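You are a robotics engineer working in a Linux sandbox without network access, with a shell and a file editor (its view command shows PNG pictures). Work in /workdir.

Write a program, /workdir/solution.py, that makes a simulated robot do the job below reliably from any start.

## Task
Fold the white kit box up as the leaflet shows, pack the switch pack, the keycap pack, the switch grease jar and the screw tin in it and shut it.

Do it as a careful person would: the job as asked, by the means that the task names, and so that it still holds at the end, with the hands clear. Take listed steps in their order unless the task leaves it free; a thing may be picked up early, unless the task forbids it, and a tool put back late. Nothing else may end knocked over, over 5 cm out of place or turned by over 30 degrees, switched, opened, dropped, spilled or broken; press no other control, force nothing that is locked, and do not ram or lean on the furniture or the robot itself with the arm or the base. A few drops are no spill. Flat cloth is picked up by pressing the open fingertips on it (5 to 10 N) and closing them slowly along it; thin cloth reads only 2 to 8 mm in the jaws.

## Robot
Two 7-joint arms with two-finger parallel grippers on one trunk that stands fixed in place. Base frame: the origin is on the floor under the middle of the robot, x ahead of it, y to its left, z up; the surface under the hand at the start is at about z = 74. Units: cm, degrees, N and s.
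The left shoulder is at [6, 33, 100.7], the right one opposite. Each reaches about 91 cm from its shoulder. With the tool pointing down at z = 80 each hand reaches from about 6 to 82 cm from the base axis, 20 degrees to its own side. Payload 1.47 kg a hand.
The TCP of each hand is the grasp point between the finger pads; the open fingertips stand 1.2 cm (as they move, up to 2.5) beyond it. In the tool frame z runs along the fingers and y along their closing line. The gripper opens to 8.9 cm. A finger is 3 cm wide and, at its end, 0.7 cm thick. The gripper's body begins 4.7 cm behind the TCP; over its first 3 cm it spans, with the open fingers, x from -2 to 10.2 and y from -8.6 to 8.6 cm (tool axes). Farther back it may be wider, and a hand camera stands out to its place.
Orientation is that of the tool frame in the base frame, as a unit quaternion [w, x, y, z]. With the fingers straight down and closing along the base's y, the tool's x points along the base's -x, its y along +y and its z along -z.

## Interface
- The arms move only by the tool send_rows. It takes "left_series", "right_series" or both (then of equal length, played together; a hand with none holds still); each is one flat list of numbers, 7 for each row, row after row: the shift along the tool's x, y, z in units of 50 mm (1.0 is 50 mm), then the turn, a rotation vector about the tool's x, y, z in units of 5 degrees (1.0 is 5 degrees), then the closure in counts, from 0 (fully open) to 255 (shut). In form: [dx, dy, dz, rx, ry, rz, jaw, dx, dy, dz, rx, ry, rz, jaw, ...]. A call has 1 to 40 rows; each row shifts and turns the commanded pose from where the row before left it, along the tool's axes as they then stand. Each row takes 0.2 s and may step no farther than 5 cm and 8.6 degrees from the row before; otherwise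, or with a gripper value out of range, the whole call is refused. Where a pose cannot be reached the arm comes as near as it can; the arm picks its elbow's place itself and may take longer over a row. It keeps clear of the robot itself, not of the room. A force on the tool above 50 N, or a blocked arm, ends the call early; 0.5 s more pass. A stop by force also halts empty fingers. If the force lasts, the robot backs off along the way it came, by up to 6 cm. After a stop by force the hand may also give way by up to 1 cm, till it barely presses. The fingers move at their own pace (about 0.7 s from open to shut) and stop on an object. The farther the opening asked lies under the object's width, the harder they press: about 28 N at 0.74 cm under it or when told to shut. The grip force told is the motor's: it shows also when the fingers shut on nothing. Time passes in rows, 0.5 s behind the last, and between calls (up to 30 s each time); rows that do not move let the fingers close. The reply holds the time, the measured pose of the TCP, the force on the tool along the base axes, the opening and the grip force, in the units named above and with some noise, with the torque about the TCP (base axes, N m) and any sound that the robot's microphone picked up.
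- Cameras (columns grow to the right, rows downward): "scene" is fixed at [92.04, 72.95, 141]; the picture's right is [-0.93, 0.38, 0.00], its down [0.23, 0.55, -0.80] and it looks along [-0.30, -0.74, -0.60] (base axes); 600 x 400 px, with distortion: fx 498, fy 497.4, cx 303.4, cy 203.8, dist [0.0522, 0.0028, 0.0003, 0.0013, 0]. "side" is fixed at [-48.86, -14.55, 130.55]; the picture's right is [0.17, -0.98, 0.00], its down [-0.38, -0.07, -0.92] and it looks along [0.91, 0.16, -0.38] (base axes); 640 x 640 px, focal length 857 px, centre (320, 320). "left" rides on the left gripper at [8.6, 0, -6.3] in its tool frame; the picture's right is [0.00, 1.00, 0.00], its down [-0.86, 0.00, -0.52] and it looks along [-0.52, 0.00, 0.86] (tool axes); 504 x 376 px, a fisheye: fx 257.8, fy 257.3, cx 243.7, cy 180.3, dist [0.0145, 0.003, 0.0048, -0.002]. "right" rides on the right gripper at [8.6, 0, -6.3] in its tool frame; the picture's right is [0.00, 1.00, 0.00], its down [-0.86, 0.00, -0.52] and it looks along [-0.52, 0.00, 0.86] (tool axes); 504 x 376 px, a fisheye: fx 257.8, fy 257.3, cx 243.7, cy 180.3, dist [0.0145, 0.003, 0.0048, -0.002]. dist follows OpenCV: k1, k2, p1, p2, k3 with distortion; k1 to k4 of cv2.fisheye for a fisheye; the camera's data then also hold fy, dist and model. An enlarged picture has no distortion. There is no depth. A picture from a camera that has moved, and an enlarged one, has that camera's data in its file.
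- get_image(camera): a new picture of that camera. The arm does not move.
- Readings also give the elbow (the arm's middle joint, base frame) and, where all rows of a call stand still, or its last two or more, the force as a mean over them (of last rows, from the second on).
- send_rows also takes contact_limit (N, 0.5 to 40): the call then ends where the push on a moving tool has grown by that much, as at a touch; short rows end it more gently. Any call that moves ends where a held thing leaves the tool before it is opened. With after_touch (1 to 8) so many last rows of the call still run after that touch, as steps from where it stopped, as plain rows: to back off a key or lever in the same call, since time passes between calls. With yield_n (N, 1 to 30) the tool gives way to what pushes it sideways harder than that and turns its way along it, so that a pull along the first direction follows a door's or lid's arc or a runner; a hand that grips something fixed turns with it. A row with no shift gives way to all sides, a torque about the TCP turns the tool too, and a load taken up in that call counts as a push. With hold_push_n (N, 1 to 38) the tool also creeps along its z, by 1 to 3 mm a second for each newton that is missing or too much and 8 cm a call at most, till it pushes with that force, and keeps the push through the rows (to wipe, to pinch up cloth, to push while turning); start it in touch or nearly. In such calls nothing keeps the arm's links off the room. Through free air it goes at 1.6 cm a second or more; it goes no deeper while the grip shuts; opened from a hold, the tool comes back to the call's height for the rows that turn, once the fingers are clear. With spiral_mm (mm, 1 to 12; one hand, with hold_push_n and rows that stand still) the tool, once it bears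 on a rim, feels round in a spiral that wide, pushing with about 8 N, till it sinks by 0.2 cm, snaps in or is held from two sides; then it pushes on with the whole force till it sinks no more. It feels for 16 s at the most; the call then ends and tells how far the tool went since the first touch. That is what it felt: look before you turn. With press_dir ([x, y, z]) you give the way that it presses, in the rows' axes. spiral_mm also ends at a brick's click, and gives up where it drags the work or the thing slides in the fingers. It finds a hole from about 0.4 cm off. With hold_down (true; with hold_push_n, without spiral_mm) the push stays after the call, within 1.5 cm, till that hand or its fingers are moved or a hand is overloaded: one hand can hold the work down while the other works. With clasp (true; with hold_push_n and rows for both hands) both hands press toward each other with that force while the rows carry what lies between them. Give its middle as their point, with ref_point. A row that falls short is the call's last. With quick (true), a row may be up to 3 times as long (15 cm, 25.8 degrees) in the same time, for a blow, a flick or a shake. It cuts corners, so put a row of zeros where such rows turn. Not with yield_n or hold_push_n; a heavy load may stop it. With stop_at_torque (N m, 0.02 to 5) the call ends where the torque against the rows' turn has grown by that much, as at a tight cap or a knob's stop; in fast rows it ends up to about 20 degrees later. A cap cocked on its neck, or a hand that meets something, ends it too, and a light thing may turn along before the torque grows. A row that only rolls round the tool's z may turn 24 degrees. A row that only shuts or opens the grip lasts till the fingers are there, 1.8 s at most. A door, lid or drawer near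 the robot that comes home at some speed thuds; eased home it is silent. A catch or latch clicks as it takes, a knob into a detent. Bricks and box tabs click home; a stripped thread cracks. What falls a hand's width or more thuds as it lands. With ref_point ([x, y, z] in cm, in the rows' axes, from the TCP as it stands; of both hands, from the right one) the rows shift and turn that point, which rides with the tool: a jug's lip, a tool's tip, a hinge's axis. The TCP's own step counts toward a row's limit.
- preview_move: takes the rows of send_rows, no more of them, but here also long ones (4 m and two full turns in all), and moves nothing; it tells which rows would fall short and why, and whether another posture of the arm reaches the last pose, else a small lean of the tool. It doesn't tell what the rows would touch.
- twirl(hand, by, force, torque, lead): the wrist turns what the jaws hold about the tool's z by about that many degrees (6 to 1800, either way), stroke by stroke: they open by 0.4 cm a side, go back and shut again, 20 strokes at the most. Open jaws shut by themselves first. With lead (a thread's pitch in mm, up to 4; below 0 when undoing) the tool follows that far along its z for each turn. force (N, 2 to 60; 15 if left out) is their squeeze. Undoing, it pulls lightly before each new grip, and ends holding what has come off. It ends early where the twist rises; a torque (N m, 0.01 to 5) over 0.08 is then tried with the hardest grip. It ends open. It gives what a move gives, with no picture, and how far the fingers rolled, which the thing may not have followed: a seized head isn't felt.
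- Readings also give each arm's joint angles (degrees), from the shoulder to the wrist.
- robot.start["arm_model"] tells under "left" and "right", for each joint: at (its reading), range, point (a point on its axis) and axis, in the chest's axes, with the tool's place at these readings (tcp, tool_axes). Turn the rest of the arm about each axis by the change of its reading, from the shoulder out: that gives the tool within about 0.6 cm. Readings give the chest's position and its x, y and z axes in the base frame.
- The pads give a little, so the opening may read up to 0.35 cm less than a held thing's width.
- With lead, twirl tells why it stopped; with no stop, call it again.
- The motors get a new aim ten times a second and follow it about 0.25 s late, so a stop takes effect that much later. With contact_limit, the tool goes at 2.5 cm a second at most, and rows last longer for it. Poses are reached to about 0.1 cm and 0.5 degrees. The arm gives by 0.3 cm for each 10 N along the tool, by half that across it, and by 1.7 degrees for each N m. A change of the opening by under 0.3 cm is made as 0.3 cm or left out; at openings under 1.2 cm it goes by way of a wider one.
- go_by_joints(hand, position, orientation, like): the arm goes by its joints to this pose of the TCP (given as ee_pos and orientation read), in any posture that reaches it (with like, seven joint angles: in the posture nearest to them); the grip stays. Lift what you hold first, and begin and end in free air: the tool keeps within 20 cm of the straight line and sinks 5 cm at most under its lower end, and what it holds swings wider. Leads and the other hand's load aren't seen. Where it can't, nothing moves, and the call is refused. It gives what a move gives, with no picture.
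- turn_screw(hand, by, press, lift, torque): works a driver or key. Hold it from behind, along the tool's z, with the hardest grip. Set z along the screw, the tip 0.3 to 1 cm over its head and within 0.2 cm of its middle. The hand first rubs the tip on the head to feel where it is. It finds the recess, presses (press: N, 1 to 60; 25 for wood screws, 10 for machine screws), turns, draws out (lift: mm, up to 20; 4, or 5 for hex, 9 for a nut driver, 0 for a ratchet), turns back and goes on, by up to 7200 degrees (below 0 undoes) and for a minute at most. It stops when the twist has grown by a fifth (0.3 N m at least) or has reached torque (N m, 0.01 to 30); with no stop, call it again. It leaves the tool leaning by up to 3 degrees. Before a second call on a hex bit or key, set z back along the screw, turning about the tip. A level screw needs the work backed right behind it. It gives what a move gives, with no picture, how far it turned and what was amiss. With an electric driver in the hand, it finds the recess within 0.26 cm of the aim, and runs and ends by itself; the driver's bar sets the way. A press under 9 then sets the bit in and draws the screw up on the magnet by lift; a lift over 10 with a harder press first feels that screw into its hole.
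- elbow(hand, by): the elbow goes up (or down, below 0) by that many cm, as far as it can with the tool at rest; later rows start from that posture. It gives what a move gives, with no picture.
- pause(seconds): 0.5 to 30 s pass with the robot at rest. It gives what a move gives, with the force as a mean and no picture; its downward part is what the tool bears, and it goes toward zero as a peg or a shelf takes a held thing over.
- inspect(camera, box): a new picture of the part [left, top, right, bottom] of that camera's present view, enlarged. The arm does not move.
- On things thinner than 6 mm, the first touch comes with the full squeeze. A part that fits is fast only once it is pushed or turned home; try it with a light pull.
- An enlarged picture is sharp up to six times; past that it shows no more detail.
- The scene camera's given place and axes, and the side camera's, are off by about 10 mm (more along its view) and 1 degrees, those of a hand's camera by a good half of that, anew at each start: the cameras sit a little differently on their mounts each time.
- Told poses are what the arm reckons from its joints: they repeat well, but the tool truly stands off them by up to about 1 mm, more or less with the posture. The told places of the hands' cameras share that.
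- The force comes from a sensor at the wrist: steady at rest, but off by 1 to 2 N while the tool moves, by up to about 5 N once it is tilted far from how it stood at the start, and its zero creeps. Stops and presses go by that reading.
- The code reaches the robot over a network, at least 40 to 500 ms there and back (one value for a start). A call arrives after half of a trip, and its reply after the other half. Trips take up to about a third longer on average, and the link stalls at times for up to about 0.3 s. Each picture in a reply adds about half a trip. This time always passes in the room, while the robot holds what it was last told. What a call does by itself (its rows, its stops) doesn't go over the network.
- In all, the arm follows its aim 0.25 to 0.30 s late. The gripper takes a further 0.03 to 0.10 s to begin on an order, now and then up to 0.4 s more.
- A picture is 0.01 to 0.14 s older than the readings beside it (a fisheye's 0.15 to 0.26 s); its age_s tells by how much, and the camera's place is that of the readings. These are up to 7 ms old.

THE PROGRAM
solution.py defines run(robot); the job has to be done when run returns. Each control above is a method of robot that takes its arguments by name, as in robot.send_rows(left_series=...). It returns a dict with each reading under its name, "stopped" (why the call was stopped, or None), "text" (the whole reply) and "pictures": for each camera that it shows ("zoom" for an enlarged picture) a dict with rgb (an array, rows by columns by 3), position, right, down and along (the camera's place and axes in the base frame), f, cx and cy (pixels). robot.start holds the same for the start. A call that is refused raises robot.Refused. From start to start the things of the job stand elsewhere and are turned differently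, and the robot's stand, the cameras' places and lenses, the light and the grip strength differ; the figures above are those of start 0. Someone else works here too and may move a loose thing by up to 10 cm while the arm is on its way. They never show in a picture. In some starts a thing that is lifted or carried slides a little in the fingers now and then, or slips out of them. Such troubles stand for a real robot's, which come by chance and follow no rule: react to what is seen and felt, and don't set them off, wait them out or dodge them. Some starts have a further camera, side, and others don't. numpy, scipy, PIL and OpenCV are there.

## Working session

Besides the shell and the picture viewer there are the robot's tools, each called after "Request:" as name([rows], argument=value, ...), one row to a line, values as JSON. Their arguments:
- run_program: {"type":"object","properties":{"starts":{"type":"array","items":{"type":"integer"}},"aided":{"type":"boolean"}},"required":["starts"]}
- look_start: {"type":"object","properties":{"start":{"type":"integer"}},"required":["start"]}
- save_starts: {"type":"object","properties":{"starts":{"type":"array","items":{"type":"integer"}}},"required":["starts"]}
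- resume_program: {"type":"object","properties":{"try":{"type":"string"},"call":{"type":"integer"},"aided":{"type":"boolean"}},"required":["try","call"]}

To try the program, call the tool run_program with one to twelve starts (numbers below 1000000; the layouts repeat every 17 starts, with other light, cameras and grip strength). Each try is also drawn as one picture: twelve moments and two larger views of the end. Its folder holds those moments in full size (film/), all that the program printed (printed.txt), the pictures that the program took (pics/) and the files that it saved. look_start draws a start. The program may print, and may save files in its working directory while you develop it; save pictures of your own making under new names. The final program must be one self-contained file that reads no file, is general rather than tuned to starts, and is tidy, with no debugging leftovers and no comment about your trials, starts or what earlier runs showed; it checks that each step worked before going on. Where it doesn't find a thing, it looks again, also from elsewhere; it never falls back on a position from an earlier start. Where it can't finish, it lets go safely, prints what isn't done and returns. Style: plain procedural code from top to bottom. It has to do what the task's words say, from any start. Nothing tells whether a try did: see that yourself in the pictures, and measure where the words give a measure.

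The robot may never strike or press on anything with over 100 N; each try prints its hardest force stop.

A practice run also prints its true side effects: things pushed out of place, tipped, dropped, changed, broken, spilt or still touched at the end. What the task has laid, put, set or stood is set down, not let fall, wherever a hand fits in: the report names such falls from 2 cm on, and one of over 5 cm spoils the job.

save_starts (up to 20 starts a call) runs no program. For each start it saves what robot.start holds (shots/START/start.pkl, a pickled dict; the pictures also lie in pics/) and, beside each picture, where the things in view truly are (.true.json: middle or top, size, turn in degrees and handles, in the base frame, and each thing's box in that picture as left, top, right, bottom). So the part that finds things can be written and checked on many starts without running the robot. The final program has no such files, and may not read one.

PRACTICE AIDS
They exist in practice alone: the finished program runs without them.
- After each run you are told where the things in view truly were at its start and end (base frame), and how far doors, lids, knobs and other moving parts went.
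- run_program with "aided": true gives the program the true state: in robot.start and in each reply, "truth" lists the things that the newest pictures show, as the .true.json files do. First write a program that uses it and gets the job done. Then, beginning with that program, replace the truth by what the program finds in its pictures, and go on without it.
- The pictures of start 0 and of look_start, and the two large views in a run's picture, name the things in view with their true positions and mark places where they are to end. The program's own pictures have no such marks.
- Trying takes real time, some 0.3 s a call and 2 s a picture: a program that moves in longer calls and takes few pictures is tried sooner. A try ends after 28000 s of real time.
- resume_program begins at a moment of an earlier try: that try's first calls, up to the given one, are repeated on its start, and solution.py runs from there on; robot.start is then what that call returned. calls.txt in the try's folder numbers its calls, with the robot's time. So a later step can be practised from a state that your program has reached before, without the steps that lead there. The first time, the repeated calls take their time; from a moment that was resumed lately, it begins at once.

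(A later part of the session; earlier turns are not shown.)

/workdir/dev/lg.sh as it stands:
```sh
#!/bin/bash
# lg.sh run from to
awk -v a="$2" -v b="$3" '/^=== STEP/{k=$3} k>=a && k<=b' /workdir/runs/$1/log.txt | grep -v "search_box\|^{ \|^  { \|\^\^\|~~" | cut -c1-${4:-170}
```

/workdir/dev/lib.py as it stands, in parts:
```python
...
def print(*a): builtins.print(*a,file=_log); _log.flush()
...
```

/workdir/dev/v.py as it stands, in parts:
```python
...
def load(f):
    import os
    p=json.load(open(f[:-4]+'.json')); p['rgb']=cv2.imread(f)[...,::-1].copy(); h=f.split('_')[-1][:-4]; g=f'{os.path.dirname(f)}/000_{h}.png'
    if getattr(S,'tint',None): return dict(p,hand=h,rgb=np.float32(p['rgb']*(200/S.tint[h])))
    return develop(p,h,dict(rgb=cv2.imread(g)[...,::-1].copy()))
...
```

Request:
run_program(starts=[1,13,4,8], aided=true)

```text
start 1: the program ran to its end; ended at 968 s after 522 calls; force stops 0; side effects: none; picture: runs/066_start1/film.png
truly, at the start (base frame, cm): white kit box middle [57.2, -13.8, 74.1], turned -135.0 degrees; switch pack middle [80.0, 8.3, 74.9], turned -21.0 degrees; white kit box inside top [57.3, -13.9, 74.3], turned -135.0 degrees; keycap pack middle [66.4, 7.5, 74.8], turned 141.0 degrees; switch grease jar middle [86.8, 14.8, 75.0], turned -174.0 degrees; screw tin middle [75.9, -1.9, 74.8], turned -38.0 degrees; white kit box right front ear middle [42.1, -16.5, 74.1], turned to -0.0 degrees (shut 90.0, open 0.0); white kit box right side middle [48.3, -22.7, 74.1], turned to 0.0 degrees (shut 90.0, open 0.0); white kit box front wall middle [51.1, -7.7, 74.1], turned to -0.0 degrees (shut 90.0, open 0.0); white kit box wall top middle [49.2, -5.8, 74.1], turned to -0.0 degrees (shut 90.0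, open 0.0); white kit box right back ear middle [54.3, -28.7, 74.1], turned to 0.0 degrees (shut 90.0, open 0.0); white kit box inner wall middle [47.3, -3.9, 74.1], turned to -0.0 degrees (shut 90.0, open 0.0); white kit box back wall middle [63.2, -19.9, 74.1], turned to -0.0 degrees (shut 90.0, open 0.0); white kit box right lid wing middle [61.0, -33.9, 74.1], turned to 0.0 degrees (shut 90.0, open 0.0); white kit box left front ear middle [59.9, 1.3, 74.1], turned to -0.0 degrees (shut 90.0, open 0.0); white kit box lid middle [68.9, -25.6, 74.1], turned to -0.0 degrees (shut 90.0, open 0.0)
truly, at the end (base frame, cm): white kit box middle [48.2, -13.8, 74.1], turned -129.0 degrees; switch pack middle [51.8, -9.8, 75.2], turned -38.0 degrees; white kit box inside top [48.3, -13.9, 74.3], turned -129.0 degrees; keycap pack middle [49.3, -13.8, 75.1], turned 141.0 degrees; switch grease jar middle [43.8, -16.5, 75.3], turned 165.0 degrees; screw tin middle [46.8, -19.5, 75.1], turned -40.0 degrees; white kit box lid middle [48.7, -14.2, 79.1], turned to 90.8 degrees (shut 90.0, open 0.0); white kit box wall top middle [43.6, -10.1, 79.0], turned to 81.0 degrees (shut 90.0, open 0.0); white kit box lid flap middle [44.3, -10.7, 77.4], turned to 88.5 degrees (shut 90.0, open 0.0); white kit box inner wall middle [43.9, -10.4, 76.7], turned to 98.0 degrees (shut 90.0, open 0.0); white kit box front wall middle [43.4, -9.9, 76.6], turned to 89.5 degrees (shut 90.0, open 0.0); white kit box back wall middle [53.1, -17.7, 76.6], turned to 87.2 degrees (shut 90.0, open 0.0); white kit box right lid wing middle [42.4, -21.7, 77.4], turned to 87.7 degrees (shut 90.0, open 0.0); white kit box left lid wing middle [54.6, -6.4, 77.4], turned to 89.0 degrees (shut 90.0, open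 0.0); white kit box right front ear middle [39.1, -15.8, 76.6], turned to 89.6 degrees (shut 90.0, open 0.0); white kit box left front ear middle [48.1, -4.5, 76.6], turned to 89.6 degrees (shut 90.0, open 0.0)
truly, parts that move: white kit box right front ear turns from 90 (shut) to 0 (open) degrees: -0 at the start, -6.7 to 129.1 on the way, 89.6 at the end; white kit box right side turns from 90 (shut) to 0 (open) degrees: 0 at the start, 0 to 137.8 on the way, 89.5 at the end; white kit box front wall turns from 90 (shut) to 0 (open) degrees: -0 at the start, -0 to 91.2 on the way, 89.5 at the end; white kit box wall top turns from 90 (shut) to 0 (open) degrees: -0 at the start, -0.4 to 98.7 on the way, 81 at the end; white kit box right back ear turns from 90 (shut) to 0 (open) degrees: 0 at the start, -6.7 to 170.3 on the way, 89.6 at the end; white kit box inner wall turns from 90 (shut) to 0 (open) degrees: -0 at the start, -0.2 to 108.9 on the way, 98 at the end; white kit box back wall turns from 90 (shut) to 0 (open) degrees: -0 at the start, -0.1 to 87.2 on the way, 87.2 at the end; white kit box right lid wing turns from 90 (shut) to 0 (open) degrees: 0 at the start, 0 to 144.4 on the way, 87.7 at the end

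start 13: the program ran to its end; ended at 395 s after 207 calls; force stops 2, the hardest at 50 N; side effects: none; picture: runs/066_start13/film.png
truly, at the start (base frame, cm): white kit box middle [43.1, -17.9, 74.1], turned -80.0 degrees; switch pack middle [36.7, 7.1, 74.9], turned 129.0 degrees; white kit box inside top [43.3, -17.9, 74.3], turned -80.0 degrees; keycap pack middle [46.4, 5.8, 74.8], turned -97.0 degrees; switch grease jar middle [53.8, 22.8, 75.0], turned 82.0 degrees; screw tin middle [53.0, 5.3, 74.8], turned 20.0 degrees; white kit box front wall middle [34.6, -19.5, 74.1], turned to -0.0 degrees (shut 90.0, open 0.0); kit box leaflet middle [68.5, 20.9, 87.3], turned -89.0 degrees; white kit box wall top middle [32.0, -19.9, 74.1], turned to -0.0 degrees (shut 90.0, open 0.0); white kit box right side middle [45.4, -30.3, 74.1], turned to 0.0 degrees (shut 90.0, open 0.0); white kit box back wall middle [51.5, -16.3, 74.1], turned to -0.0 degrees (shut 90.0, open 0.0); white kit box inner wall middle [29.3, -20.4, 74.1], turned to -0.0 degrees (shut 90.0, open 0.0); white kit box right front ear middle [36.8, -31.8, 74.1], turned to -0.0 degrees (shut 90.0, open 0.0); white kit box right back ear middle [53.7, -28.7, 74.1], turned to 0.0 degrees (shut 90.0, open 0.0); white kit box left side middle [40.8, -5.5, 74.1], turned to 0.0 degrees (shut 90.0, open 0.0); white kit box left front ear middle [32.2, -7.1, 74.1], turned to -0.0 degrees (shut 90.0, open 0.0)
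truly, at the end (base frame, cm): white kit box middle [38.3, -15.8, 74.2], turned -111.0 degrees; switch pack middle [39.3, 1.9, 74.9], turned 138.0 degrees; white kit box inside top [38.4, -15.9, 74.3], turned -111.0 degrees; keycap pack middle [46.4, 5.8, 74.8], turned -97.0 degrees; switch grease jar middle [53.8, 22.8, 75.0], turned 82.0 degrees; screw tin middle [53.0, 5.3, 74.8], turned 20.0 degrees; white kit box right side middle [34.5, -25.6, 76.5], turned to 82.4 degrees (shut 90.0, open 0.0); white kit box right back ear middle [41.8, -25.8, 76.8], turned to 65.5 degrees (shut 90.0, open 0.0); white kit box right front ear middle [29.0, -20.6, 76.9], turned to 67.3 degrees (shut 90.0, open 0.0); white kit box back wall middle [46.3, -18.9, 74.2], turned to 0.1 degrees (shut 90.0, open 0.0); white kit box front wall middle [30.3, -12.7, 74.2], turned to 0.0 degrees (shut 90.0, open 0.0); white kit box wall top middle [27.7, -11.7, 74.2], turned to -0.3 degrees (shut 90.0, open 0.0); white kit box left side middle [42.0, -6.3, 76.6], turned to 89.3 degrees (shut 90.0, open 0.0); white kit box inner wall middle [25.2, -10.7, 74.2], turned to 0.5 degrees (shut 90.0, open 0.0); white kit box lid middle [53.8, -21.8, 74.2], turned to -0.1 degrees (shut 90.0, open 0.0); white kit box left front ear middle [34.2, -2.4, 76.5], turned to -15.8 degrees (shut 90.0, open 0.0)
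truly, parts that move: white kit box front wall turns from 90 (shut) to 0 (open) degrees: -0 at the start, -0 to 0.7 on the way, 0 at the end; white kit box wall top turns from 90 (shut) to 0 (open) degrees: -0 at the start, -0.3 to -0 on the way, -0.3 at the end; white kit box right side turns from 90 (shut) to 0 (open) degrees: 0 at the start, 0 to 139.6 on the way, 82.4 at the end; white kit box back wall turns from 90 (shut) to 0 (open) degrees: -0 at the start, -0.2 to 0.1 on the way, 0.1 at the end; white kit box inner wall turns from 90 (shut) to 0 (open) degrees: -0 at the start, -0 to 0.5 on the way, 0.5 at the end; white kit box right front ear turns from 90 (shut) to 0 (open) degrees: -0 at the start, -10.7 to 131 on the way, 67.3 at the end; white kit box right back ear turns from 90 (shut) to 0 (open) degrees: 0 at the start, -10.6 to 126.3 on the way, 65.5 at the end; white kit box left side turns from 90 (shut) to 0 (open) degrees: 0 at the start, 0 to 144.4 on the way, 89.3 at the end
At the left front ear: the left hand ran into something.
At the left front ear: the left hand ran into something.

start 4: the program ran to its end; ended at 1043 s after 505 calls; force stops 0; side effects: none; picture: runs/066_start4/film.png
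truly, at the start (base frame, cm): white kit box middle [44.7, -11.1, 74.1], turned -138.0 degrees; switch pack middle [62.7, 4.8, 74.9], turned -118.0 degrees; white kit box inside top [44.8, -11.2, 74.3], turned -138.0 degrees; keycap pack middle [63.4, 23.6, 74.8], turned 49.0 degrees; switch grease jar middle [59.2, 13.8, 75.0], turned 123.0 degrees; screw tin middle [69.0, 16.3, 74.8], turned -104.0 degrees; white kit box back wall middle [50.4, -17.5, 74.1], turned to -0.0 degrees (shut 90.0, open 0.0); white kit box right back ear middle [41.0, -25.8, 74.1], turned to 0.0 degrees (shut 90.0, open 0.0); white kit box lid middle [55.8, -23.4, 74.1], turned to -0.0 degrees (shut 90.0, open 0.0); white kit box right side middle [35.3, -19.5, 74.1], turned to 0.0 degrees (shut 90.0, open 0.0); white kit box right lid wing middle [47.5, -31.3, 74.1], turned to 0.0 degrees (shut 90.0, open 0.0); white kit box front wall middle [38.9, -4.7, 74.1], turned to -0.0 degrees (shut 90.0, open 0.0); white kit box lid flap middle [60.9, -29.1, 74.1], turned to 0.0 degrees (shut 90.0, open 0.0); white kit box left back ear middle [59.7, -9.0, 74.1], turned to 0.0 degrees (shut 90.0, open 0.0); white kit box right front ear middle [29.5, -13.0, 74.1], turned to -0.0 degrees (shut 90.0, open 0.0); white kit box left lid wing middle [64.5, -16.0, 74.1], turned to 0.0 degrees (shut 90.0, open 0.0)
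truly, at the end (base frame, cm): white kit box middle [34.7, -7.4, 74.1], turned -132.0 degrees; switch pack middle [38.6, -3.6, 75.2], turned -42.0 degrees; white kit box inside top [34.8, -7.5, 74.3], turned -132.0 degrees; keycap pack middle [36.1, -7.7, 75.1], turned 138.0 degrees; switch grease jar middle [30.0, -9.9, 75.3], turned 107.0 degrees; screw tin middle [33.0, -12.9, 75.1], turned -116.0 degrees; white kit box lid middle [35.3, -7.9, 79.1], turned to 91.6 degrees (shut 90.0, open 0.0); white kit box wall top middle [30.4, -3.5, 79.0], turned to 81.0 degrees (shut 90.0, open 0.0); white kit box lid flap middle [31.0, -4.1, 77.2], turned to 87.9 degrees (shut 90.0, open 0.0); white kit box inner wall middle [30.6, -3.8, 76.7], turned to 98.0 degrees (shut 90.0, open 0.0); white kit box back wall middle [39.4, -11.6, 76.6], turned to 87.3 degrees (shut 90.0, open 0.0); white kit box front wall middle [30.1, -3.3, 76.6], turned to 89.5 degrees (shut 90.0, open 0.0); white kit box left lid wing middle [41.5, -0.4, 77.3], turned to 89.4 degrees (shut 90.0, open 0.0); white kit box right lid wing middle [28.5, -15.0, 77.3], turned to 87.7 degrees (shut 90.0, open 0.0); white kit box right front ear middle [25.5, -8.9, 76.6], turned to 89.6 degrees (shut 90.0, open 0.0); white kit box right back ear middle [34.1, -16.9, 76.6], turned to 89.4 degrees (shut 90.0, open 0.0)
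truly, parts that move: white kit box back wall turns from 90 (shut) to 0 (open) degrees: -0 at the start, -0.1 to 87.3 on the way, 87.3 at the end; white kit box right back ear turns from 90 (shut) to 0 (open) degrees: 0 at the start, -9.4 to 171 on the way, 89.4 at the end; white kit box lid turns from 90 (shut) to 0 (open) degrees: -0 at the start, -0.1 to 92.9 on the way, 91.6 at the end; white kit box right side turns from 90 (shut) to 0 (open) degrees: 0 at the start, 0 to 139.1 on the way, 89.5 at the end; white kit box right lid wing turns from 90 (shut) to 0 (open) degrees: 0 at the start, 0 to 145.2 on the way, 87.7 at the end; white kit box front wall turns from 90 (shut) to 0 (open) degrees: -0 at the start, -0 to 90 on the way, 89.5 at the end; white kit box lid flap turns from 90 (shut) to 0 (open) degrees: 0 at the start, 0 to 125.7 on the way, 87.9 at the end; white kit box left back ear turns from 90 (shut) to 0 (open) degrees: 0 at the start, -8.8 to 168.7 on the way, 89.4 at the end

start 8: the program ran to its end; ended at 1005 s after 504 calls; force stops 0; side effects: none; picture: runs/066_start8/film.png
truly, at the start (base frame, cm): white kit box middle [50.3, -27.3, 74.1], turned -149.0 degrees; switch pack middle [65.8, -13.8, 74.9], turned 46.0 degrees; white kit box inside top [50.3, -27.5, 74.3], turned -149.0 degrees; keycap pack middle [80.5, -1.3, 74.8], turned -22.0 degrees; switch grease jar middle [61.8, -1.2, 75.0], turned 152.0 degrees; screw tin middle [68.3, -5.1, 74.8], turned 82.0 degrees; white kit box inner wall middle [43.0, -15.3, 74.1], turned to -0.0 degrees (shut 90.0, open 0.0); white kit box left front ear middle [56.5, -13.4, 74.1], turned to -0.0 degrees (shut 90.0, open 0.0); white kit box wall top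 middle [44.4, -17.6, 74.1], turned to -0.0 degrees (shut 90.0, open 0.0); white kit box front wall middle [45.8, -20.0, 74.1], turned to -0.0 degrees (shut 90.0, open 0.0); white kit box right front ear middle [35.0, -26.3, 74.1], turned to -0.0 degrees (shut 90.0, open 0.0); white kit box right side middle [39.5, -33.8, 74.1], turned to 0.0 degrees (shut 90.0, open 0.0); white kit box back wall middle [54.7, -34.7, 74.1], turned to -0.0 degrees (shut 90.0, open 0.0); white kit box right back ear middle [43.9, -41.1, 74.1], turned to 0.0 degrees (shut 90.0, open 0.0); white kit box left side middle [61.0, -20.8, 74.1], turned to 0.0 degrees (shut 90.0, open 0.0); white kit box left back ear middle [65.4, -28.1, 74.1], turned to 0.0 degrees (shut 90.0, open 0.0)
truly, at the end (base frame, cm): white kit box middle [40.7, -19.3, 74.1], turned -140.0 degrees; switch pack middle [45.0, -16.0, 75.2], turned 131.0 degrees; white kit box inside top [40.9, -19.4, 74.3], turned -140.0 degrees; keycap pack middle [41.9, -19.4, 75.1], turned 131.0 degrees; switch grease jar middle [35.8, -21.2, 75.3], turned 142.0 degrees; screw tin middle [38.3, -24.5, 75.1], turned 77.0 degrees; white kit box lid middle [41.2, -19.8, 79.0], turned to 92.3 degrees (shut 90.0, open 0.0); white kit box wall top middle [37.0, -14.8, 79.0], turned to 82.8 degrees (shut 90.0, open 0.0); white kit box lid flap middle [37.5, -15.4, 77.1], turned to 87.3 degrees (shut 90.0, open 0.0); white kit box inner wall middle [37.2, -15.1, 76.7], turned to 96.2 degrees (shut 90.0, open 0.0); white kit box front wall middle [36.7, -14.6, 76.6], turned to 89.4 degrees (shut 90.0, open 0.0); white kit box back wall middle [44.8, -24.1, 76.6], turned to 87.3 degrees (shut 90.0, open 0.0); white kit box left lid wing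 middle [48.4, -13.3, 77.2], turned to 90.0 degrees (shut 90.0, open 0.0); white kit box right lid wing middle [33.6, -25.9, 77.2], turned to 87.7 degrees (shut 90.0, open 0.0); white kit box left front ear middle [42.5, -10.1, 76.6], turned to 89.6 degrees (shut 90.0, open 0.0); white kit box right front ear middle [31.4, -19.5, 76.6], turned to 89.6 degrees (shut 90.0, open 0.0)
truly, parts that move: white kit box inner wall turns from 90 (shut) to 0 (open) degrees: -0 at the start, -0.7 to 109.5 on the way, 96.2 at the end; white kit box left front ear turns from 90 (shut) to 0 (open) degrees: -0 at the start, -9 to 129 on the way, 89.6 at the end; white kit box wall top turns from 90 (shut) to 0 (open) degrees: -0 at the start, -0.5 to 98 on the way, 82.8 at the end; white kit box front wall turns from 90 (shut) to 0 (open) degrees: -0 at the start, -0 to 90 on the way, 89.4 at the end; white kit box right front ear turns from 90 (shut) to 0 (open) degrees: -0 at the start, -10.2 to 130.3 on the way, 89.6 at the end; white kit box right side turns from 90 (shut) to 0 (open) degrees: 0 at the start, 0 to 139.4 on the way, 89.5 at the end; white kit box back wall turns from 90 (shut) to 0 (open) degrees: -0 at the start, -0.4 to 87.3 on the way, 87.3 at the end; white kit box right back ear turns from 90 (shut) to 0 (open) degrees: 0 at the start, -10.2 to 170.1 on the way, 89.9 at the end
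```

```bash
cd /workdir; dev/lg.sh 066_start13 2 3 200 | head -120
```

```text
=== STEP 2 fold_left_side call 84 t 170.3
  fit 102 [[58, 40], [64, 41], [53, 23], [51, 29]] [  39.59  -15.62 -117.79] err(0.07,0.05,-0.2)
} calibrate_left  ->  call 102 t 210.9 rbe=66 rfe~68 rs=83
  fit 106 [[24, 34], [51, 32]] [  39.62  -15.62 -117.71] err(0.08,0.02,-0.3)
  bear right tip [ 4.57 -0.05  0.62] F [-3.36  2.3  24.7 ] q [7.1, -0.7, 14.0, 158.9, 44.2, 19.1, 98.0]
  fit 112 [[51, 31]] [  39.63  -15.62 -117.73] err(0.08,0.01,-0.3)
} hold right 28 ->  call 112 t 224.9 rbe=66 rfe=68 rs=83
    . 113 l 18 tip [-17.05  -0.15   0.96] F [ 0.5 -0.3  0. ] w 0.0 rbe=66 rfe=68 rs=83
    . 114 l 1 tip [-16.93   0.05   0.87] F [ 0.01 -0.45 -0.3 ] w 0.0 rbe=66 rfe=68 rs=83
    . 115 l 11 tip [-17.01   0.03   0.09] F [ 0.19 -0.35 -0.1 ] w 0.0 rbe=66 rfe=68 rs=83
    . 116 l 2 tip [-16.98   0.04   0.09] F [-0.83  1.37  2.5 ] w 0.0 rbe=66 rfe=68 rs=83
    . 117 l 19 tip [-16.31  -0.06   0.13] F [-11.08  -0.85   4.  ] w 0.0 rbe=66 rfe=68 rs=83
    . 118 l 17 tip [-14.3   -0.09   3.88] F [-6.89 -0.    4.1 ] w 0.0 ls=55 rbe=66 rfe=68 rs=83
    . 119 l 5 tip [-16.92   0.04   1.85] F [ 0.32 -0.4  -0.3 ] w 0.0 ls=26 rbe=66 rfe=68 rs=83
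  } prise left 0 -> True call 119 t 243.4 ls=26 rbe=66 rfe=68 rs=83
    . 120 l 1 tip [-17.38   0.03   0.41] F [ 0.23 -0.22 -0.1 ] w 0.0 ls=26 rbe=66 rfe=68 rs=83
    . 121 l 26 tip [-8.66 -0.04  2.95] F [-5.47 -1.41  3.6 ] w 0.0 lbe=-5 lfe=-5 ls=138 rbe=66 rfe=68 rs=83
    . 123 l 8 tip [-13.84   0.02   2.89] F [ 0.09 -0.18  0.  ] w 0.0 lbe=-1 lfe=-1 ls=82 rbe=66 rfe=68 rs=83
  } overbend left ->  call 123 t 260.1 lbe=-1 lfe=-1 ls=82 rbe=66 rfe=68 rs=83
  angle 126 82 | lbe=-1 lfe=-1 ls=82 rbe=66 rfe=68 rs=83
} crease left left side 0 -> True call 126 t 262.6 lbe=-1 lfe=-1 ls=82 rbe=66 rfe=68 rs=83
  . 127 l 11 tip [-14.52  -8.29   1.96] F [-1.78 -7.37 15.4 ] w 0.0 lbe=-1 lfe=-1 ls=82 rbe=66 rfe=68 rs=83
  . 128 l 1 tip [-14.52  -8.26   1.96] F [ -2.85 -16.52  29.7 ] w 0.0 lbe=-1 lfe=-1 ls=82 rbe=66 rfe=68 rs=83
  . 129 l 31 tip [-14.45  -8.17   1.99] F [ 0.74 -0.97  1.5 ] w 0.0 lbe=-1 lfe=-1 ls=82 rbe=66 rfe=68 rs=83
  . 130 l 4 tip [-15.68  -8.2    1.98] F [ 0.36 -0.26 -0.3 ] w 0.0 lbe~-1 lfe=-1 ls=82 rbe=66 rfe=68 rs=83
  . 131 l 20 tip [-15.61  -8.22   1.98] F [ 0.06 -0.54  0.4 ] w 0.0 lbe~-1 lfe=-1 ls=82 rbe=66 rfe=68 rs=83
  >> 132 ['stopped in row 4 (left hand): the force on the tool passed its limit at 50 N (the readings are from after the stop); the commanded pose is now the measured one']
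  . 132 l 17 tip [-13.49  -7.23   1.99] F [ 0.27 -0.08  0.1 ] w 0.0 lbe=-1 lfe=-1 ls=82 rbe=66 rfe=68 rs=83
  fit 141 [[26, 33], [20, 24]] [  39.6   -15.69 -117.82] err(0.05,-0.08,-0.2)
  bear right tip [ 4.53 -0.06  0.64] F [-3.99  2.42 24.5 ] q [7.8, -0.8, 13.6, 159.1, 45.2, 18.7, 96.8]
  fit 147 [[19, 24]] [  39.55  -15.72 -117.75] err(0.00,-0.05,-0.3)
} hold right 28 ->  call 147 t 296.7 lbe=-1 lfe~-1 ls=82 rbe=66 rfe=68 rs=83
  . 148 l 15 tip [-14.51  -8.18   1.98] F [-2.07 -7.43 16.7 ] w 0.0 lbe=-1 lfe=-1 ls=82 rbe=66 rfe=68 rs=83
  . 149 l 1 tip [-14.51  -8.18   1.98] F [ -2.25 -13.74  29.8 ] w 0.0 lbe=-1 lfe=-1 ls=82 rbe=66 rfe=68 rs=83
  . 150 l 33 tip [-14.49  -8.13   1.99] F [ 0.12 -1.29  2.1 ] w 0.0 lbe=-1 lfe=-1 ls=82 rbe=66 rfe=68 rs=83
  . 151 l 4 tip [-15.69  -8.14   1.98] F [ 0.23 -0.22 -0.3 ] w 0.0 lbe~-1 lfe=-1 ls=82 rbe=66 rfe=68 rs=83
  . 152 l 20 tip [-15.64  -8.15   1.98] F [ 0.14 -0.27 -0.1 ] w 0.0 lbe~-1 lfe=-1 ls=82 rbe=66 rfe=68 rs=83
  >> 153 ['stopped in row 8 (right hand): the force on the tool passed its limit at 50 N (the readings are from after the stop); the commanded pose is now the measured one']
  . 153 l 17 tip [-9.66 -5.12  1.71] F [-3.54  0.06  1.7 ] w 0.0 fw=1 lbe=-6 lfe=-6 ls=136 rbe=66 rfe=67 rs=83
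  fit 162 [[24, 33], [19, 19]] [  39.45  -16.22 -117.84] err(0.10,-0.01,-0.2)
  bear right tip [ 4.57 -0.05  0.66] F [-4.39  2.32 25.4 ] q [8.0, -1.3, 12.2, 159.5, 44.9, 19.2, 96.4]
  fit 168 [[19, 24]] [  39.36  -16.24 -117.76] err(0.08,-0.03,-0.2)
} hold right 28 ->  call 168 t 332.6 fw=1 lbe=-6 lfe~-6 ls=82 rbe=66 rfe=67 rs=83
  . 169 l 15 tip [-14.52  -8.18   1.98] F [-1.91 -6.44 14.8 ] w 0.0 fw=1 lbe=-6 lfe=-6 ls=82 rbe=66 rfe=67 rs=83
  . 170 l 1 tip [-14.51  -8.18   1.98] F [ -1.57 -12.02  28.3 ] w 0.0 fw=1 lbe=-6 lfe=-6 ls=82 rbe=66 rfe=67 rs=83
  . 171 l 33 tip [-14.48  -8.09   1.99] F [ 0.29 -0.98  1.6 ] w 0.0 fw=1 lbe=-6 lfe=-6 ls=82 rbe=66 rfe=67 rs=83
  . 172 l 4 tip [-15.74  -8.1    1.98] F [ 0.09 -0.18 -0.7 ] w 0.0 fw=1 lbe~-6 lfe=-6 ls=82 rbe=66 rfe=67 rs=83
  . 173 l 20 tip [-15.15  -7.91   1.99] F [-0.62 -0.33  1.8 ] w 0.0 fw=1 lbe=-6 lfe=-6 ls=82 rbe=66 rfe=67 rs=83
  . 174 l 16 tip [-5.15 -7.83  3.27] F [ 5.28 17.83 20.9 ] w 0.0 fw=1 lbe=-34 lfe=-17 ls=144 rbe=66 rfe=67 rs=82
  . 175 l 2 tip [-6.   -9.52  7.24] F [ 0.32 -0.17 -0.5 ] w 0.0 lbe~-34 lfe=-16 ls=86 rbe=66 rfe=67 rs=82
  . 176 l 2 tip [-7.68 -8.74 12.22] F [ 0.1 -0.4 -0.5] w 0.0 lbe~-34 lfe=-16 ls=86 rbe=66 rfe=67 rs=82
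  . 177 l 1 tip [-7.69 -8.74 12.21] F [ 0.1 -0.4 -0.5] w 0.0 lbe~-34 lfe=-16 ls=86 rbe=66 rfe=67 rs=82
  angle 178 87 | lbe~-34 lfe=-16 ls=86 rbe=66 rfe=67 rs=82
  angle 178 4 | lbe~-34 lfe=-16 ls=86 rbe=66 rfe=67 rs=82
} fold_ear left left front ear 2 -> False call 178 t 349.4 lbe~-34 lfe=-16 ls=86 rbe=66 rfe=67 rs=82
  fit 187 [[19, 30], [16, 23]] [  38.87  -15.99 -114.26] err(0.13,-0.02,0.3)
  bear right tip [ 4.62 -0.1   0.61] F [-4.1   2.76 25.6 ] q [8.7, -1.6, 11.5, 159.7, 43.5, 20.1, 94.1]
  fit 194 [[15, 25]] [  38.78  -15.95 -114.29] err(0.13,0.08,0.3)
} hold right 28 ->  call 194 t 374.3 lbe~-34 lfe=-16 ls=86 rbe=66 rfe=67 rs=82
  . 195 l 15 tip [-14.52  -8.14   1.98] F [-2.99 -4.31 13.8 ] w 0.0 lbe=-34 lfe=-16 ls=86 rbe=66 rfe=67 rs=82
  . 196 l 1 tip [-14.53  -8.14   1.97] F [ -3.55 -10.38  26.8 ] w 0.0 lbe=-34 lfe=-16 ls=86 rbe=66 rfe=67 rs=82
  . 197 l 32 tip [-14.5   -8.11   1.96] F [ 0.19 -1.89  2.6 ] w 0.0 lbe=-34 lfe=-16 ls=86 rbe=66 rfe=67 rs=82
  . 198 l 4 tip [-15.71  -8.11   1.99] F [ 0.35 -0.28 -0.2 ] w 0.0 lbe=-34 lfe=-16 ls=86 rbe=66 rfe=67 rs=82
  . 199 l 20 tip [-15.53  -8.07   1.97] F [ 0.29 -0.64 -0.5 ] w 0.0 lbe=-34 lfe=-16 ls=86 rbe=66 rfe=67 rs=82
  . 200 l 17 tip [-5.31 -7.78  3.29] F [ 3.96 17.25 20.  ] w 0.0 fw=1 lbe=-37 lfe=-17 ls=144 rbe=66 rfe=67 rs=82
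  . 201 l 2 tip [-6.05 -9.62  7.34] F [ 0.26 -0.1  -0.6 ] w 0.0 lbe~-37 lfe=-16 ls=90 rbe=66 rfe=67 rs=82
  . 202 l 2 tip [-7.86 -8.75 12.4 ] F [ 0.04 -0.09 -0.6 ] w 0.0 lbe~-37 lfe=-16 ls=89 rbe=66 rfe=67 rs=82
  . 203 l 1 tip [-7.83 -8.76 12.39] F [ 0.26 -0.1  -0.5 ] w 0.0 lbe~-37 lfe=-16 ls=89 rbe=66 rfe=67 rs=82
  angle 204 89 | lbe~-37 lfe=-16 ls=89 rbe=66 rfe=67 rs=82
  angle 204 0 | lbe~-37 lfe=-16 ls=89 rbe=66 rfe=67 rs=82
} fold_ear left left front ear 3 -> False call 204 t 389.8 lbe~-37 lfe=-16 ls=89 rbe=66 rfe=67 rs=82
Traceback (most recent call last):
  File "solution.py", line 1373, in run
    exec(name+'()' if name.isidentifier() else name,globals())
  File "<string>", line 1, in <module>
  File "solution.py", line 955, in fold_left_side
    while_held(on_base(1), *side_and_ears("left"))
  File "solution.py", line 634, in while_held
    raise Stuck(f"the {name} did not stay as it was folded")
<run_path>.Stuck: the left front ear did not stay as it was folded

END {'calls': 207, 'pics': 31} t 395.1 real 788 lbe~-37 lfe=-16 ls=89 rbe=66 rfe=67 rs=82
```

```bash
cd /workdir; for r in 066_start1 066_start4 066_start8 066_start13; do echo == $r; grep -E "^\s*\} (crease|fold_ear|raise_lid|lock_front|roll_front|is_shut|take|pack|prise)|^\s*angle" runs/$r/log.txt | awk '{ $1=$1; print }' | sed -E 's/call [0-9]+ t [0-9.]+//; s/\| .*//' | cut -c1-100 | awk '/^\} (prise|take|lock|roll)/{printf "%s %s %s; ", $2,$(3),$0~/True/?"T":$0~/False/?"F":""; next} /^angle/{printf "a%s ",$3; next} {print $0}' | cut -c1-175; done
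```

```text
== 066_start1
prise right T; a81 } crease right right side 0 -> True  rbe=-1 rfe=-1 rs=81
a80 a64 } fold_ear right right front ear 0 -> True  rbe~-1 rfe=66 rs=79
a80 a70 } fold_ear right right back ear 0 -> True  rbe=67 rfe=66 rs=79
prise left T; a82 } crease left left side 0 -> True  lbe=-1 lfe=-1 ls=81 rbe=67 rfe=66 rs=82
a80 a66 } fold_ear left left front ear 0 -> True  lbe~-1 lfe=68 ls=78 rbe=67 rfe=66 rs=82
a80 a70 } fold_ear left left back ear 0 -> True  lbe=67 lfe=68 ls=78 rbe=67 rfe=66 rs=82
roll_front_wall -> T; lock_front_wall -> T; a89 a90 } fold_ear left left back ear 0 60 170 80 -> True  fw=90 iw=98 lbe=89 lfe=90 ls=89 rbe=67 rfe=90 rs=
prise right T; a85 } crease right right wing 0 -> True  fw~90 iw=98 lbe=89 lfe~90 ls=89 rbe=66 rfe~90 rlw=85 rs=89 wt~8
prise right T; a90 } crease right left wing 0 -> True  fw~90 iw~98 lbe=89 lfe~90 llw=89 ls=89 rbe=66 rfe=90 rlw=85 rs=8
prise right T; a78 } crease right flap 0 -> True  fw~90 iw=98 lbe=89 lfe~90 llw=89 ls=89 lf=77 rbe=66 rfe~90 rlw=85 rs=
a89 a90 } fold_ear right right back ear 0 60 170 80 -> True  fw=90 iw=98 lbe=89 lfe=90 llw~89 ls=89 lf~77 rb
a31.75 } raise_lid right back wall 0 -> True  bw=33 fw=90 iw=98 lbe=89 lfe=90 llw~89 ls=89 l~-1 lf=76 rbe=9
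take switch ; take switch ; } pack switch pack ->  bw=33 fw=90 iw=98 lbe=89 lfe=90 llw=89 ls=89 l=-1 lf~76 rbe~90 rfe~90 rlw=85 
take keycap ; } pack keycap pack ->  bw=33 fw=90 iw=98 lbe=89 lfe=90 llw~89 ls=89 l~-1 lf~76 rbe=90 rfe=90 rlw~85 
take switch ; take switch ; } pack switch grease jar ->  bw=33 fw=90 iw=98 lbe=89 lfe=90 llw~89 ls~89 l~-1 lf~76 rbe=90 rfe=90 r
take screw ; take screw ; } pack screw tin ->  bw=33 fw=90 iw=98 lbe=89 lfe~90 llw~89 ls~89 l=-1 lf~76 rbe=90 rfe=90 rlw=85 rs
a10.05 a10.15 } is_shut -> True  bw=87 fw=90 iw=98 lbe~89 lfe=90 llw=89 ls~90 l=91 lf=88 rbe~90 rfe=90 rlw=88 rs~9
== 066_start4
prise right F; a0 } crease right right side 0 -> False  rs=14
prise right T; a83 } crease right right side 1 -> True  rbe=-1 rfe=-1 rs=82
a81 a68 } fold_ear right right front ear 0 -> True  rbe~-1 rfe=67 rs=80
a80 a68 } fold_ear right right back ear 0 -> True  rbe=67 rfe=67 rs=80
prise left T; a83 } crease left left side 0 -> True  lbe=-1 lfe=-1 ls=82 rbe=67 rfe=67 rs=82
a80 a68 } fold_ear left left front ear 0 -> True  lbe~-1 lfe=68 ls=79 rbe=67 rfe=67 rs=82
a80 a66 } fold_ear left left back ear 0 -> True  lbe=67 lfe=68 ls=79 rbe=67 rfe=67 rs=82
roll_front_wall -> T; lock_front_wall -> T; a89 a88 } fold_ear left left back ear 0 60 170 80 -> True  fw=90 iw=98 lbe=89 lfe=90 ls=89 rbe=66 rfe=90 rs=
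prise right T; a86 } crease right right wing 0 -> True  fw~90 iw=98 lbe=89 lfe~90 ls=89 rbe=66 rfe~90 rlw=86 rs=89 wt~8
prise right T; a92 } crease right left wing 0 -> True  fw~90 iw~98 lbe=89 lfe~90 llw=90 ls=89 rbe=66 rfe=90 rlw=86 rs=8
prise right T; a76 } crease right flap 0 -> True  fw~90 iw=98 lbe=89 lfe~90 llw=90 ls=89 lf=74 rbe=66 rfe~90 rlw=86 rs=
a89 a94 } fold_ear right right back ear 0 60 170 80 -> True  fw=90 iw=98 lbe=89 lfe=90 llw~90 ls=89 lf~74 rb
a35.25 } raise_lid right back wall 0 -> True  bw=34 fw=90 iw=98 lbe=89 lfe=90 llw~90 ls=89 l~1 lf=74 rbe=90
take switch ; } pack switch pack ->  bw=34 fw=90 iw=98 lbe=89 lfe=90 llw=90 ls=89 lf~74 rbe~90 rfe~90 rlw=86 rs~89
take keycap ; } pack keycap pack ->  bw=34 fw=90 iw=98 lbe=89 lfe=90 llw~90 ls=89 lf~74 rbe=90 rfe=90 rlw~86 rs~89
take switch ; } pack switch grease jar ->  bw=34 fw=90 iw=98 lbe=89 lfe=90 llw~90 ls~89 lf~74 rbe=90 rfe=90 rlw=86
take screw ; } pack screw tin ->  bw=34 fw=90 iw=98 lbe~89 lfe~90 llw~90 ls~89 lf=74 rbe=90 rfe=90 rlw=86 rs=89 w
a9.95 a10.1 } is_shut -> True  bw=87 fw=90 iw=98 lbe~89 lfe~90 llw=89 ls~90 l=92 lf=88 rbe=89 rfe=90 rlw=88 rs~9
== 066_start8
prise right T; a83 } crease right right side 0 -> True  rbe=-1 rfe=-1 rs=82
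a81 a64 } fold_ear right right front ear 0 -> True  rbe=-1 rfe=68 rs=80
a82 a70 } fold_ear right right back ear 0 -> True  rbe=67 rfe=68 rs=80
prise left T; a82 } crease left left side 0 -> True  lbe=-1 lfe=-1 ls=82 rbe=67 rfe=68 rs=83
a79 a66 } fold_ear left left front ear 0 -> True  lbe~-1 lfe=67 ls=78 rbe=67 rfe=68 rs=83
a79 a70 } fold_ear left left back ear 0 -> True  lbe=68 lfe=67 ls=78 rbe=67 rfe=68 rs=83
roll_front_wall -> T; lock_front_wall -> T; a91 a92 } fold_ear left left back ear 0 60 170 80 -> True  fw=89 iw=96 lbe=90 lfe=90 ls=90 rbe=67 rfe=90 rs=
prise right T; a86 } crease right right wing 0 -> True  fw~89 iw=96 lbe=90 lfe~90 ls=89 rbe=67 rfe~90 rlw=84 rs=89 wt~8
prise right T; a89 } crease right left wing 0 -> True  fw~89 iw~96 lbe=90 lfe~90 llw=90 ls=89 rbe=67 rfe=90 rlw=84 rs=8
prise right T; a77 } crease right flap 0 -> True  fw~89 iw=96 lbe=90 lfe~90 llw=90 ls=89 lf=75 rbe=67 rfe~90 rlw=84 rs=
a91 a92 } fold_ear right right back ear 0 60 170 80 -> True  fw=89 iw=96 lbe=90 lfe=90 llw~90 ls=89 lf~75 rb
a32.0 } raise_lid right back wall 0 -> True  bw=33 fw=89 iw=96 lbe=90 lfe=90 llw~90 ls=89 l~-1 lf=75 rbe=9
take switch ; take switch ; } pack switch pack ->  bw=33 fw=89 iw=96 lbe=90 lfe=90 llw=90 ls=89 l=-1 lf~75 rbe~90 rfe~90 rlw=84 
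take keycap ; take keycap ; } pack keycap pack ->  bw=33 fw=89 iw=96 lbe=90 lfe=90 llw~90 ls=89 l~-1 lf~75 rbe=90 rfe=90 rlw~84 
take switch ; } pack switch grease jar ->  bw=33 fw=89 iw=96 lbe=90 lfe=90 llw~90 ls~89 l~-1 lf~75 rbe=90 rfe=90 r
take screw ; take screw ; } pack screw tin ->  bw=33 fw=89 iw=96 lbe=90 lfe~90 llw~90 ls~89 l=-1 lf~75 rbe=90 rfe=90 rlw=84 rs
a10.1 a10.0 } is_shut -> True  bw=87 fw=89 iw=96 lbe~89 lfe=90 llw=90 ls~90 l=92 lf=87 rbe~90 rfe=90 rlw=88 rs~9
== 066_start13
prise right T; a83 } crease right right side 0 -> True  rbe=-1 rfe=-1 rs=82
a80 a64 } fold_ear right right front ear 0 -> True  rbe~-1 rfe=68 rs=80
a80 a68 } fold_ear right right back ear 0 -> True  rbe=66 rfe=68 rs=80
prise left T; a82 } crease left left side 0 -> True  lbe=-1 lfe=-1 ls=82 rbe=66 rfe=68 rs=83
a87 a4 } fold_ear left left front ear 2 -> False  lbe~-34 lfe=-16 ls=86 rbe=66 rfe=67 rs=82
a89 a0 } fold_ear left left front ear 3 -> False  lbe~-37 lfe=-16 ls=89 rbe=66 rfe=67 rs=82
```

```bash
cd /workdir; cat > /tmp/mv.py <<'E'
import glob,pickle,sys,numpy as np
np.set_printoptions(precision=1,suppress=True)
for run in sorted(glob.glob('runs/'+sys.argv[1])):
    last={}; out=[]
    for f in sorted(glob.glob(run+'/p[0-9]*.pkl')):
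        try: d=pickle.load(open(f,'rb'))
        except Exception as e: continue
        for n in ('switch pack','keycap pack','switch grease jar','screw tin','white kit box','kit box leaflet'):
            t=d['truth'].get(n)
            if not t: continue
            c=np.array(t['centre'][:2])
            if n in last and np.linalg.norm(c-last[n][0])>1.5: out.append(f"{n[:9]}@{last[n][1]}-{t['seen']} d{np.linalg.norm(c-last[n][0]):.1f} dy{(t['yaw']-last[n][2]+180)%360-180:.0f}")
            last[n]=(c,t['seen'],t['yaw'])
    print(run[5:],out)
E
python3 /tmp/mv.py '06*'; python3 /tmp/mv.py '05[0-9]*'
```

```text
Traceback (most recent call last):
  File "/tmp/mv.py", line 13, in <module>
    last[n]=(c,t['seen'],t['yaw'])
               ~^^^^^^^^
KeyError: 'seen'
Traceback (most recent call last):
  File "/tmp/mv.py", line 13, in <module>
    last[n]=(c,t['seen'],t['yaw'])
               ~^^^^^^^^
KeyError: 'seen'
```

View /workdir/runs/066_start13/film.png

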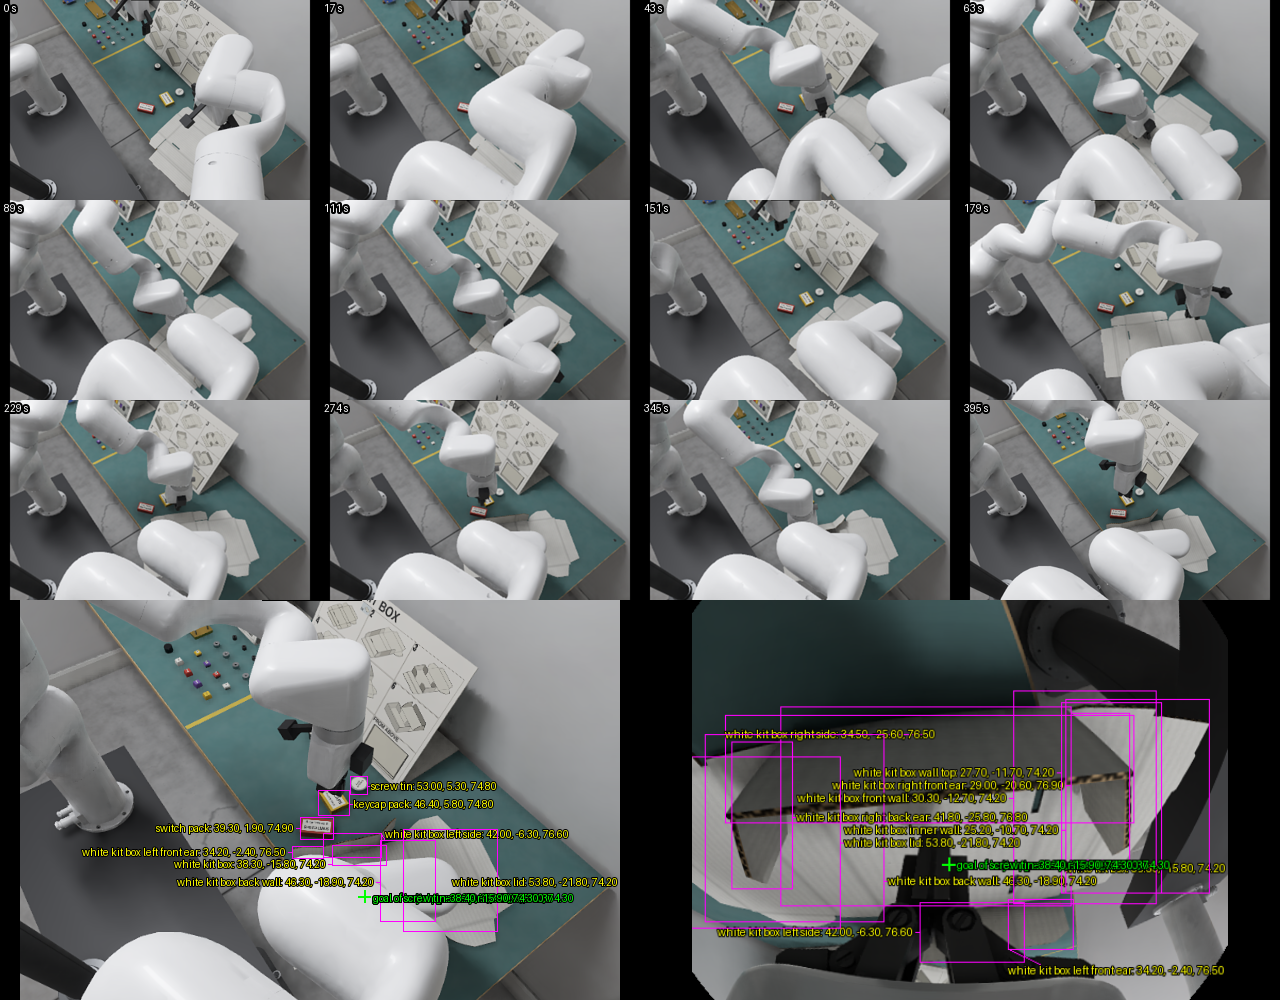

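```bash
cd /workdir; sed -i "s/t\['seen'\]/t.get('seen',0)/g" /tmp/mv.py; python3 /tmp/mv.py '06*' | cut -c1-330; python3 /tmp/mv.py '05[0-9]*' | grep -v "\[\]" | cut -c1-260
```

```text
060_start1 ['white kit@0-0 d8.7 dy6']
060_start13 ['white kit@0-0 d4.0 dy-44']
060_start4 ['white kit@0-0 d10.4 dy7', 'switch pa@0-0 d5.7 dy22', 'switch pa@0-0 d13.5 dy51', 'switch pa@0-0 d9.9 dy0', 'keycap pa@0-0 d27.1 dy86', 'keycap pa@0-0 d14.6 dy0', 'switch gr@0-0 d17.8 dy-24', 'switch gr@0-0 d20.0 dy0', 'screw tin@0-0 d27.7 dy-15', 'screw tin@0-0 d20.8 dy0']
060_start6 ['white kit@0-0 d4.8 dy9', 'switch pa@0-0 d13.1 dy59', 'switch pa@0-0 d9.9 dy0', 'keycap pa@0-0 d21.1 dy109', 'keycap pa@0-0 d14.6 dy0', 'switch gr@0-0 d13.0 dy-17', 'switch gr@0-0 d19.9 dy0', 'screw tin@0-0 d28.4 dy-17', 'screw tin@0-0 d20.7 dy0']
061_start6 []
062_start1 ['white kit@68-80 d8.8 dy6']
062_start13 ['white kit@72-84 d4.0 dy-45']
062_start4 ['white kit@58-71 d10.3 dy7']
062_start8 ['white kit@65-78 d12.3 dy10']
063_start1 ['white kit@51-64 d8.8 dy6']
063_start13 ['white kit@55-68 d4.1 dy-44']
063_start4 ['white kit@112-124 d10.2 dy7']
063_start6 []
064_start1 []
064_start13 ['white kit@87-99 d4.2 dy-39', 'white kit@236-244 d1.5 dy-8']
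064_start4 ['white kit@100-111 d10.4 dy7']
064_start6 ['white kit@101-113 d4.2 dy8', 'switch pa@392-400 d12.4 dy57', 'switch pa@416-422 d9.8 dy0', 'keycap pa@433-440 d20.6 dy108', 'keycap pa@440-446 d14.7 dy0', 'switch gr@457-464 d12.4 dy-18', 'switch gr@464-470 d20.0 dy0', 'screw tin@490-497 d27.6 dy-23', 'screw tin@497-503 d20.7 dy0']
065_start1 []
065_start13 []
065_start4 []
065_start6 []
066_start1 ['white kit@69-81 d8.9 dy6', 'switch pa@348-359 d10.0 dy4', 'switch pa@364-371 d21.1 dy-21', 'switch pa@371-377 d9.8 dy0', 'keycap pa@390-397 d13.4 dy1', 'keycap pa@397-403 d14.6 dy0', 'switch gr@418-430 d17.9 dy-10', 'switch gr@434-441 d17.8 dy-11', 'switch gr@441-447 d19.9 dy0', 'screw tin@458-470 d11.2 dy6', 'screw
066_start13 ['white kit@70-82 d4.1 dy-38', 'switch pa@125-138 d5.5 dy0']
066_start4 ['white kit@101-114 d10.3 dy6', 'switch pa@385-392 d19.4 dy76', 'switch pa@392-398 d9.8 dy1', 'keycap pa@410-417 d27.6 dy90', 'keycap pa@417-423 d14.5 dy0', 'switch gr@437-444 d18.3 dy-15', 'switch gr@444-450 d20.0 dy-1', 'screw tin@464-471 d28.2 dy-12', 'screw tin@471-477 d20.6 dy0']
066_start8 ['white kit@65-78 d12.3 dy10', 'switch pa@339-350 d21.9 dy22', 'switch pa@354-361 d23.3 dy63', 'switch pa@361-367 d9.8 dy0', 'keycap pa@379-391 d16.6 dy3', 'keycap pa@396-403 d26.4 dy150', 'keycap pa@403-409 d14.6 dy0', 'switch gr@421-428 d12.8 dy-9', 'switch gr@428-434 d20.1 dy-1', 'screw tin@444-455 d11.1 dy14', 'sc
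051_start7 ['white kit@0-0 d5.9 dy7']
052_start1 ['white kit@0-0 d8.5 dy1']
052_start13 ['white kit@0-0 d4.1 dy-44']
052_start4 ['white kit@0-0 d11.5 dy3']
052_start7 ['white kit@0-0 d5.3 dy7']
055_start1 ['white kit@0-0 d8.6 dy0']
055_start13 ['white kit@0-0 d3.7 dy-43']
055_start4 ['white kit@0-0 d8.7 dy-11']
056_start6 ['white kit@0-0 d32.7 dy-55', 'white kit@0-0 d1.6 dy0']
057_start1 ['white kit@0-0 d8.4 dy0']
057_start13 ['white kit@0-0 d4.1 dy-44']
057_start4 ['white kit@0-0 d10.3 dy7']
057_start6 ['white kit@0-0 d4.1 dy7']
059_start1 ['switch pa@0-0 d9.9 dy4', 'switch pa@0-0 d14.5 dy-28', 'switch pa@0-0 d12.4 dy0', 'keycap pa@0-0 d9.1 dy-6', 'keycap pa@0-0 d17.3 dy0']
059_start13 ['switch pa@0-0 d7.7 dy61', 'switch pa@0-0 d12.7 dy1', 'keycap pa@0-0 d8.9 dy107', 'keycap pa@0-0 d17.4 dy0']
059_start4 ['switch pa@0-0 d6.1 dy-109', 'switch pa@0-0 d12.7 dy0', 'keycap pa@0-0 d23.0 dy82', 'keycap pa@0-0 d17.3 dy0', 'switch gr@0-0 d12.7 dy-26', 'switch gr@0-0 d23.1 dy0', 'screw tin@0-0 d18.8 dy-18', 'screw tin@0-0 d23.2 dy0']
```

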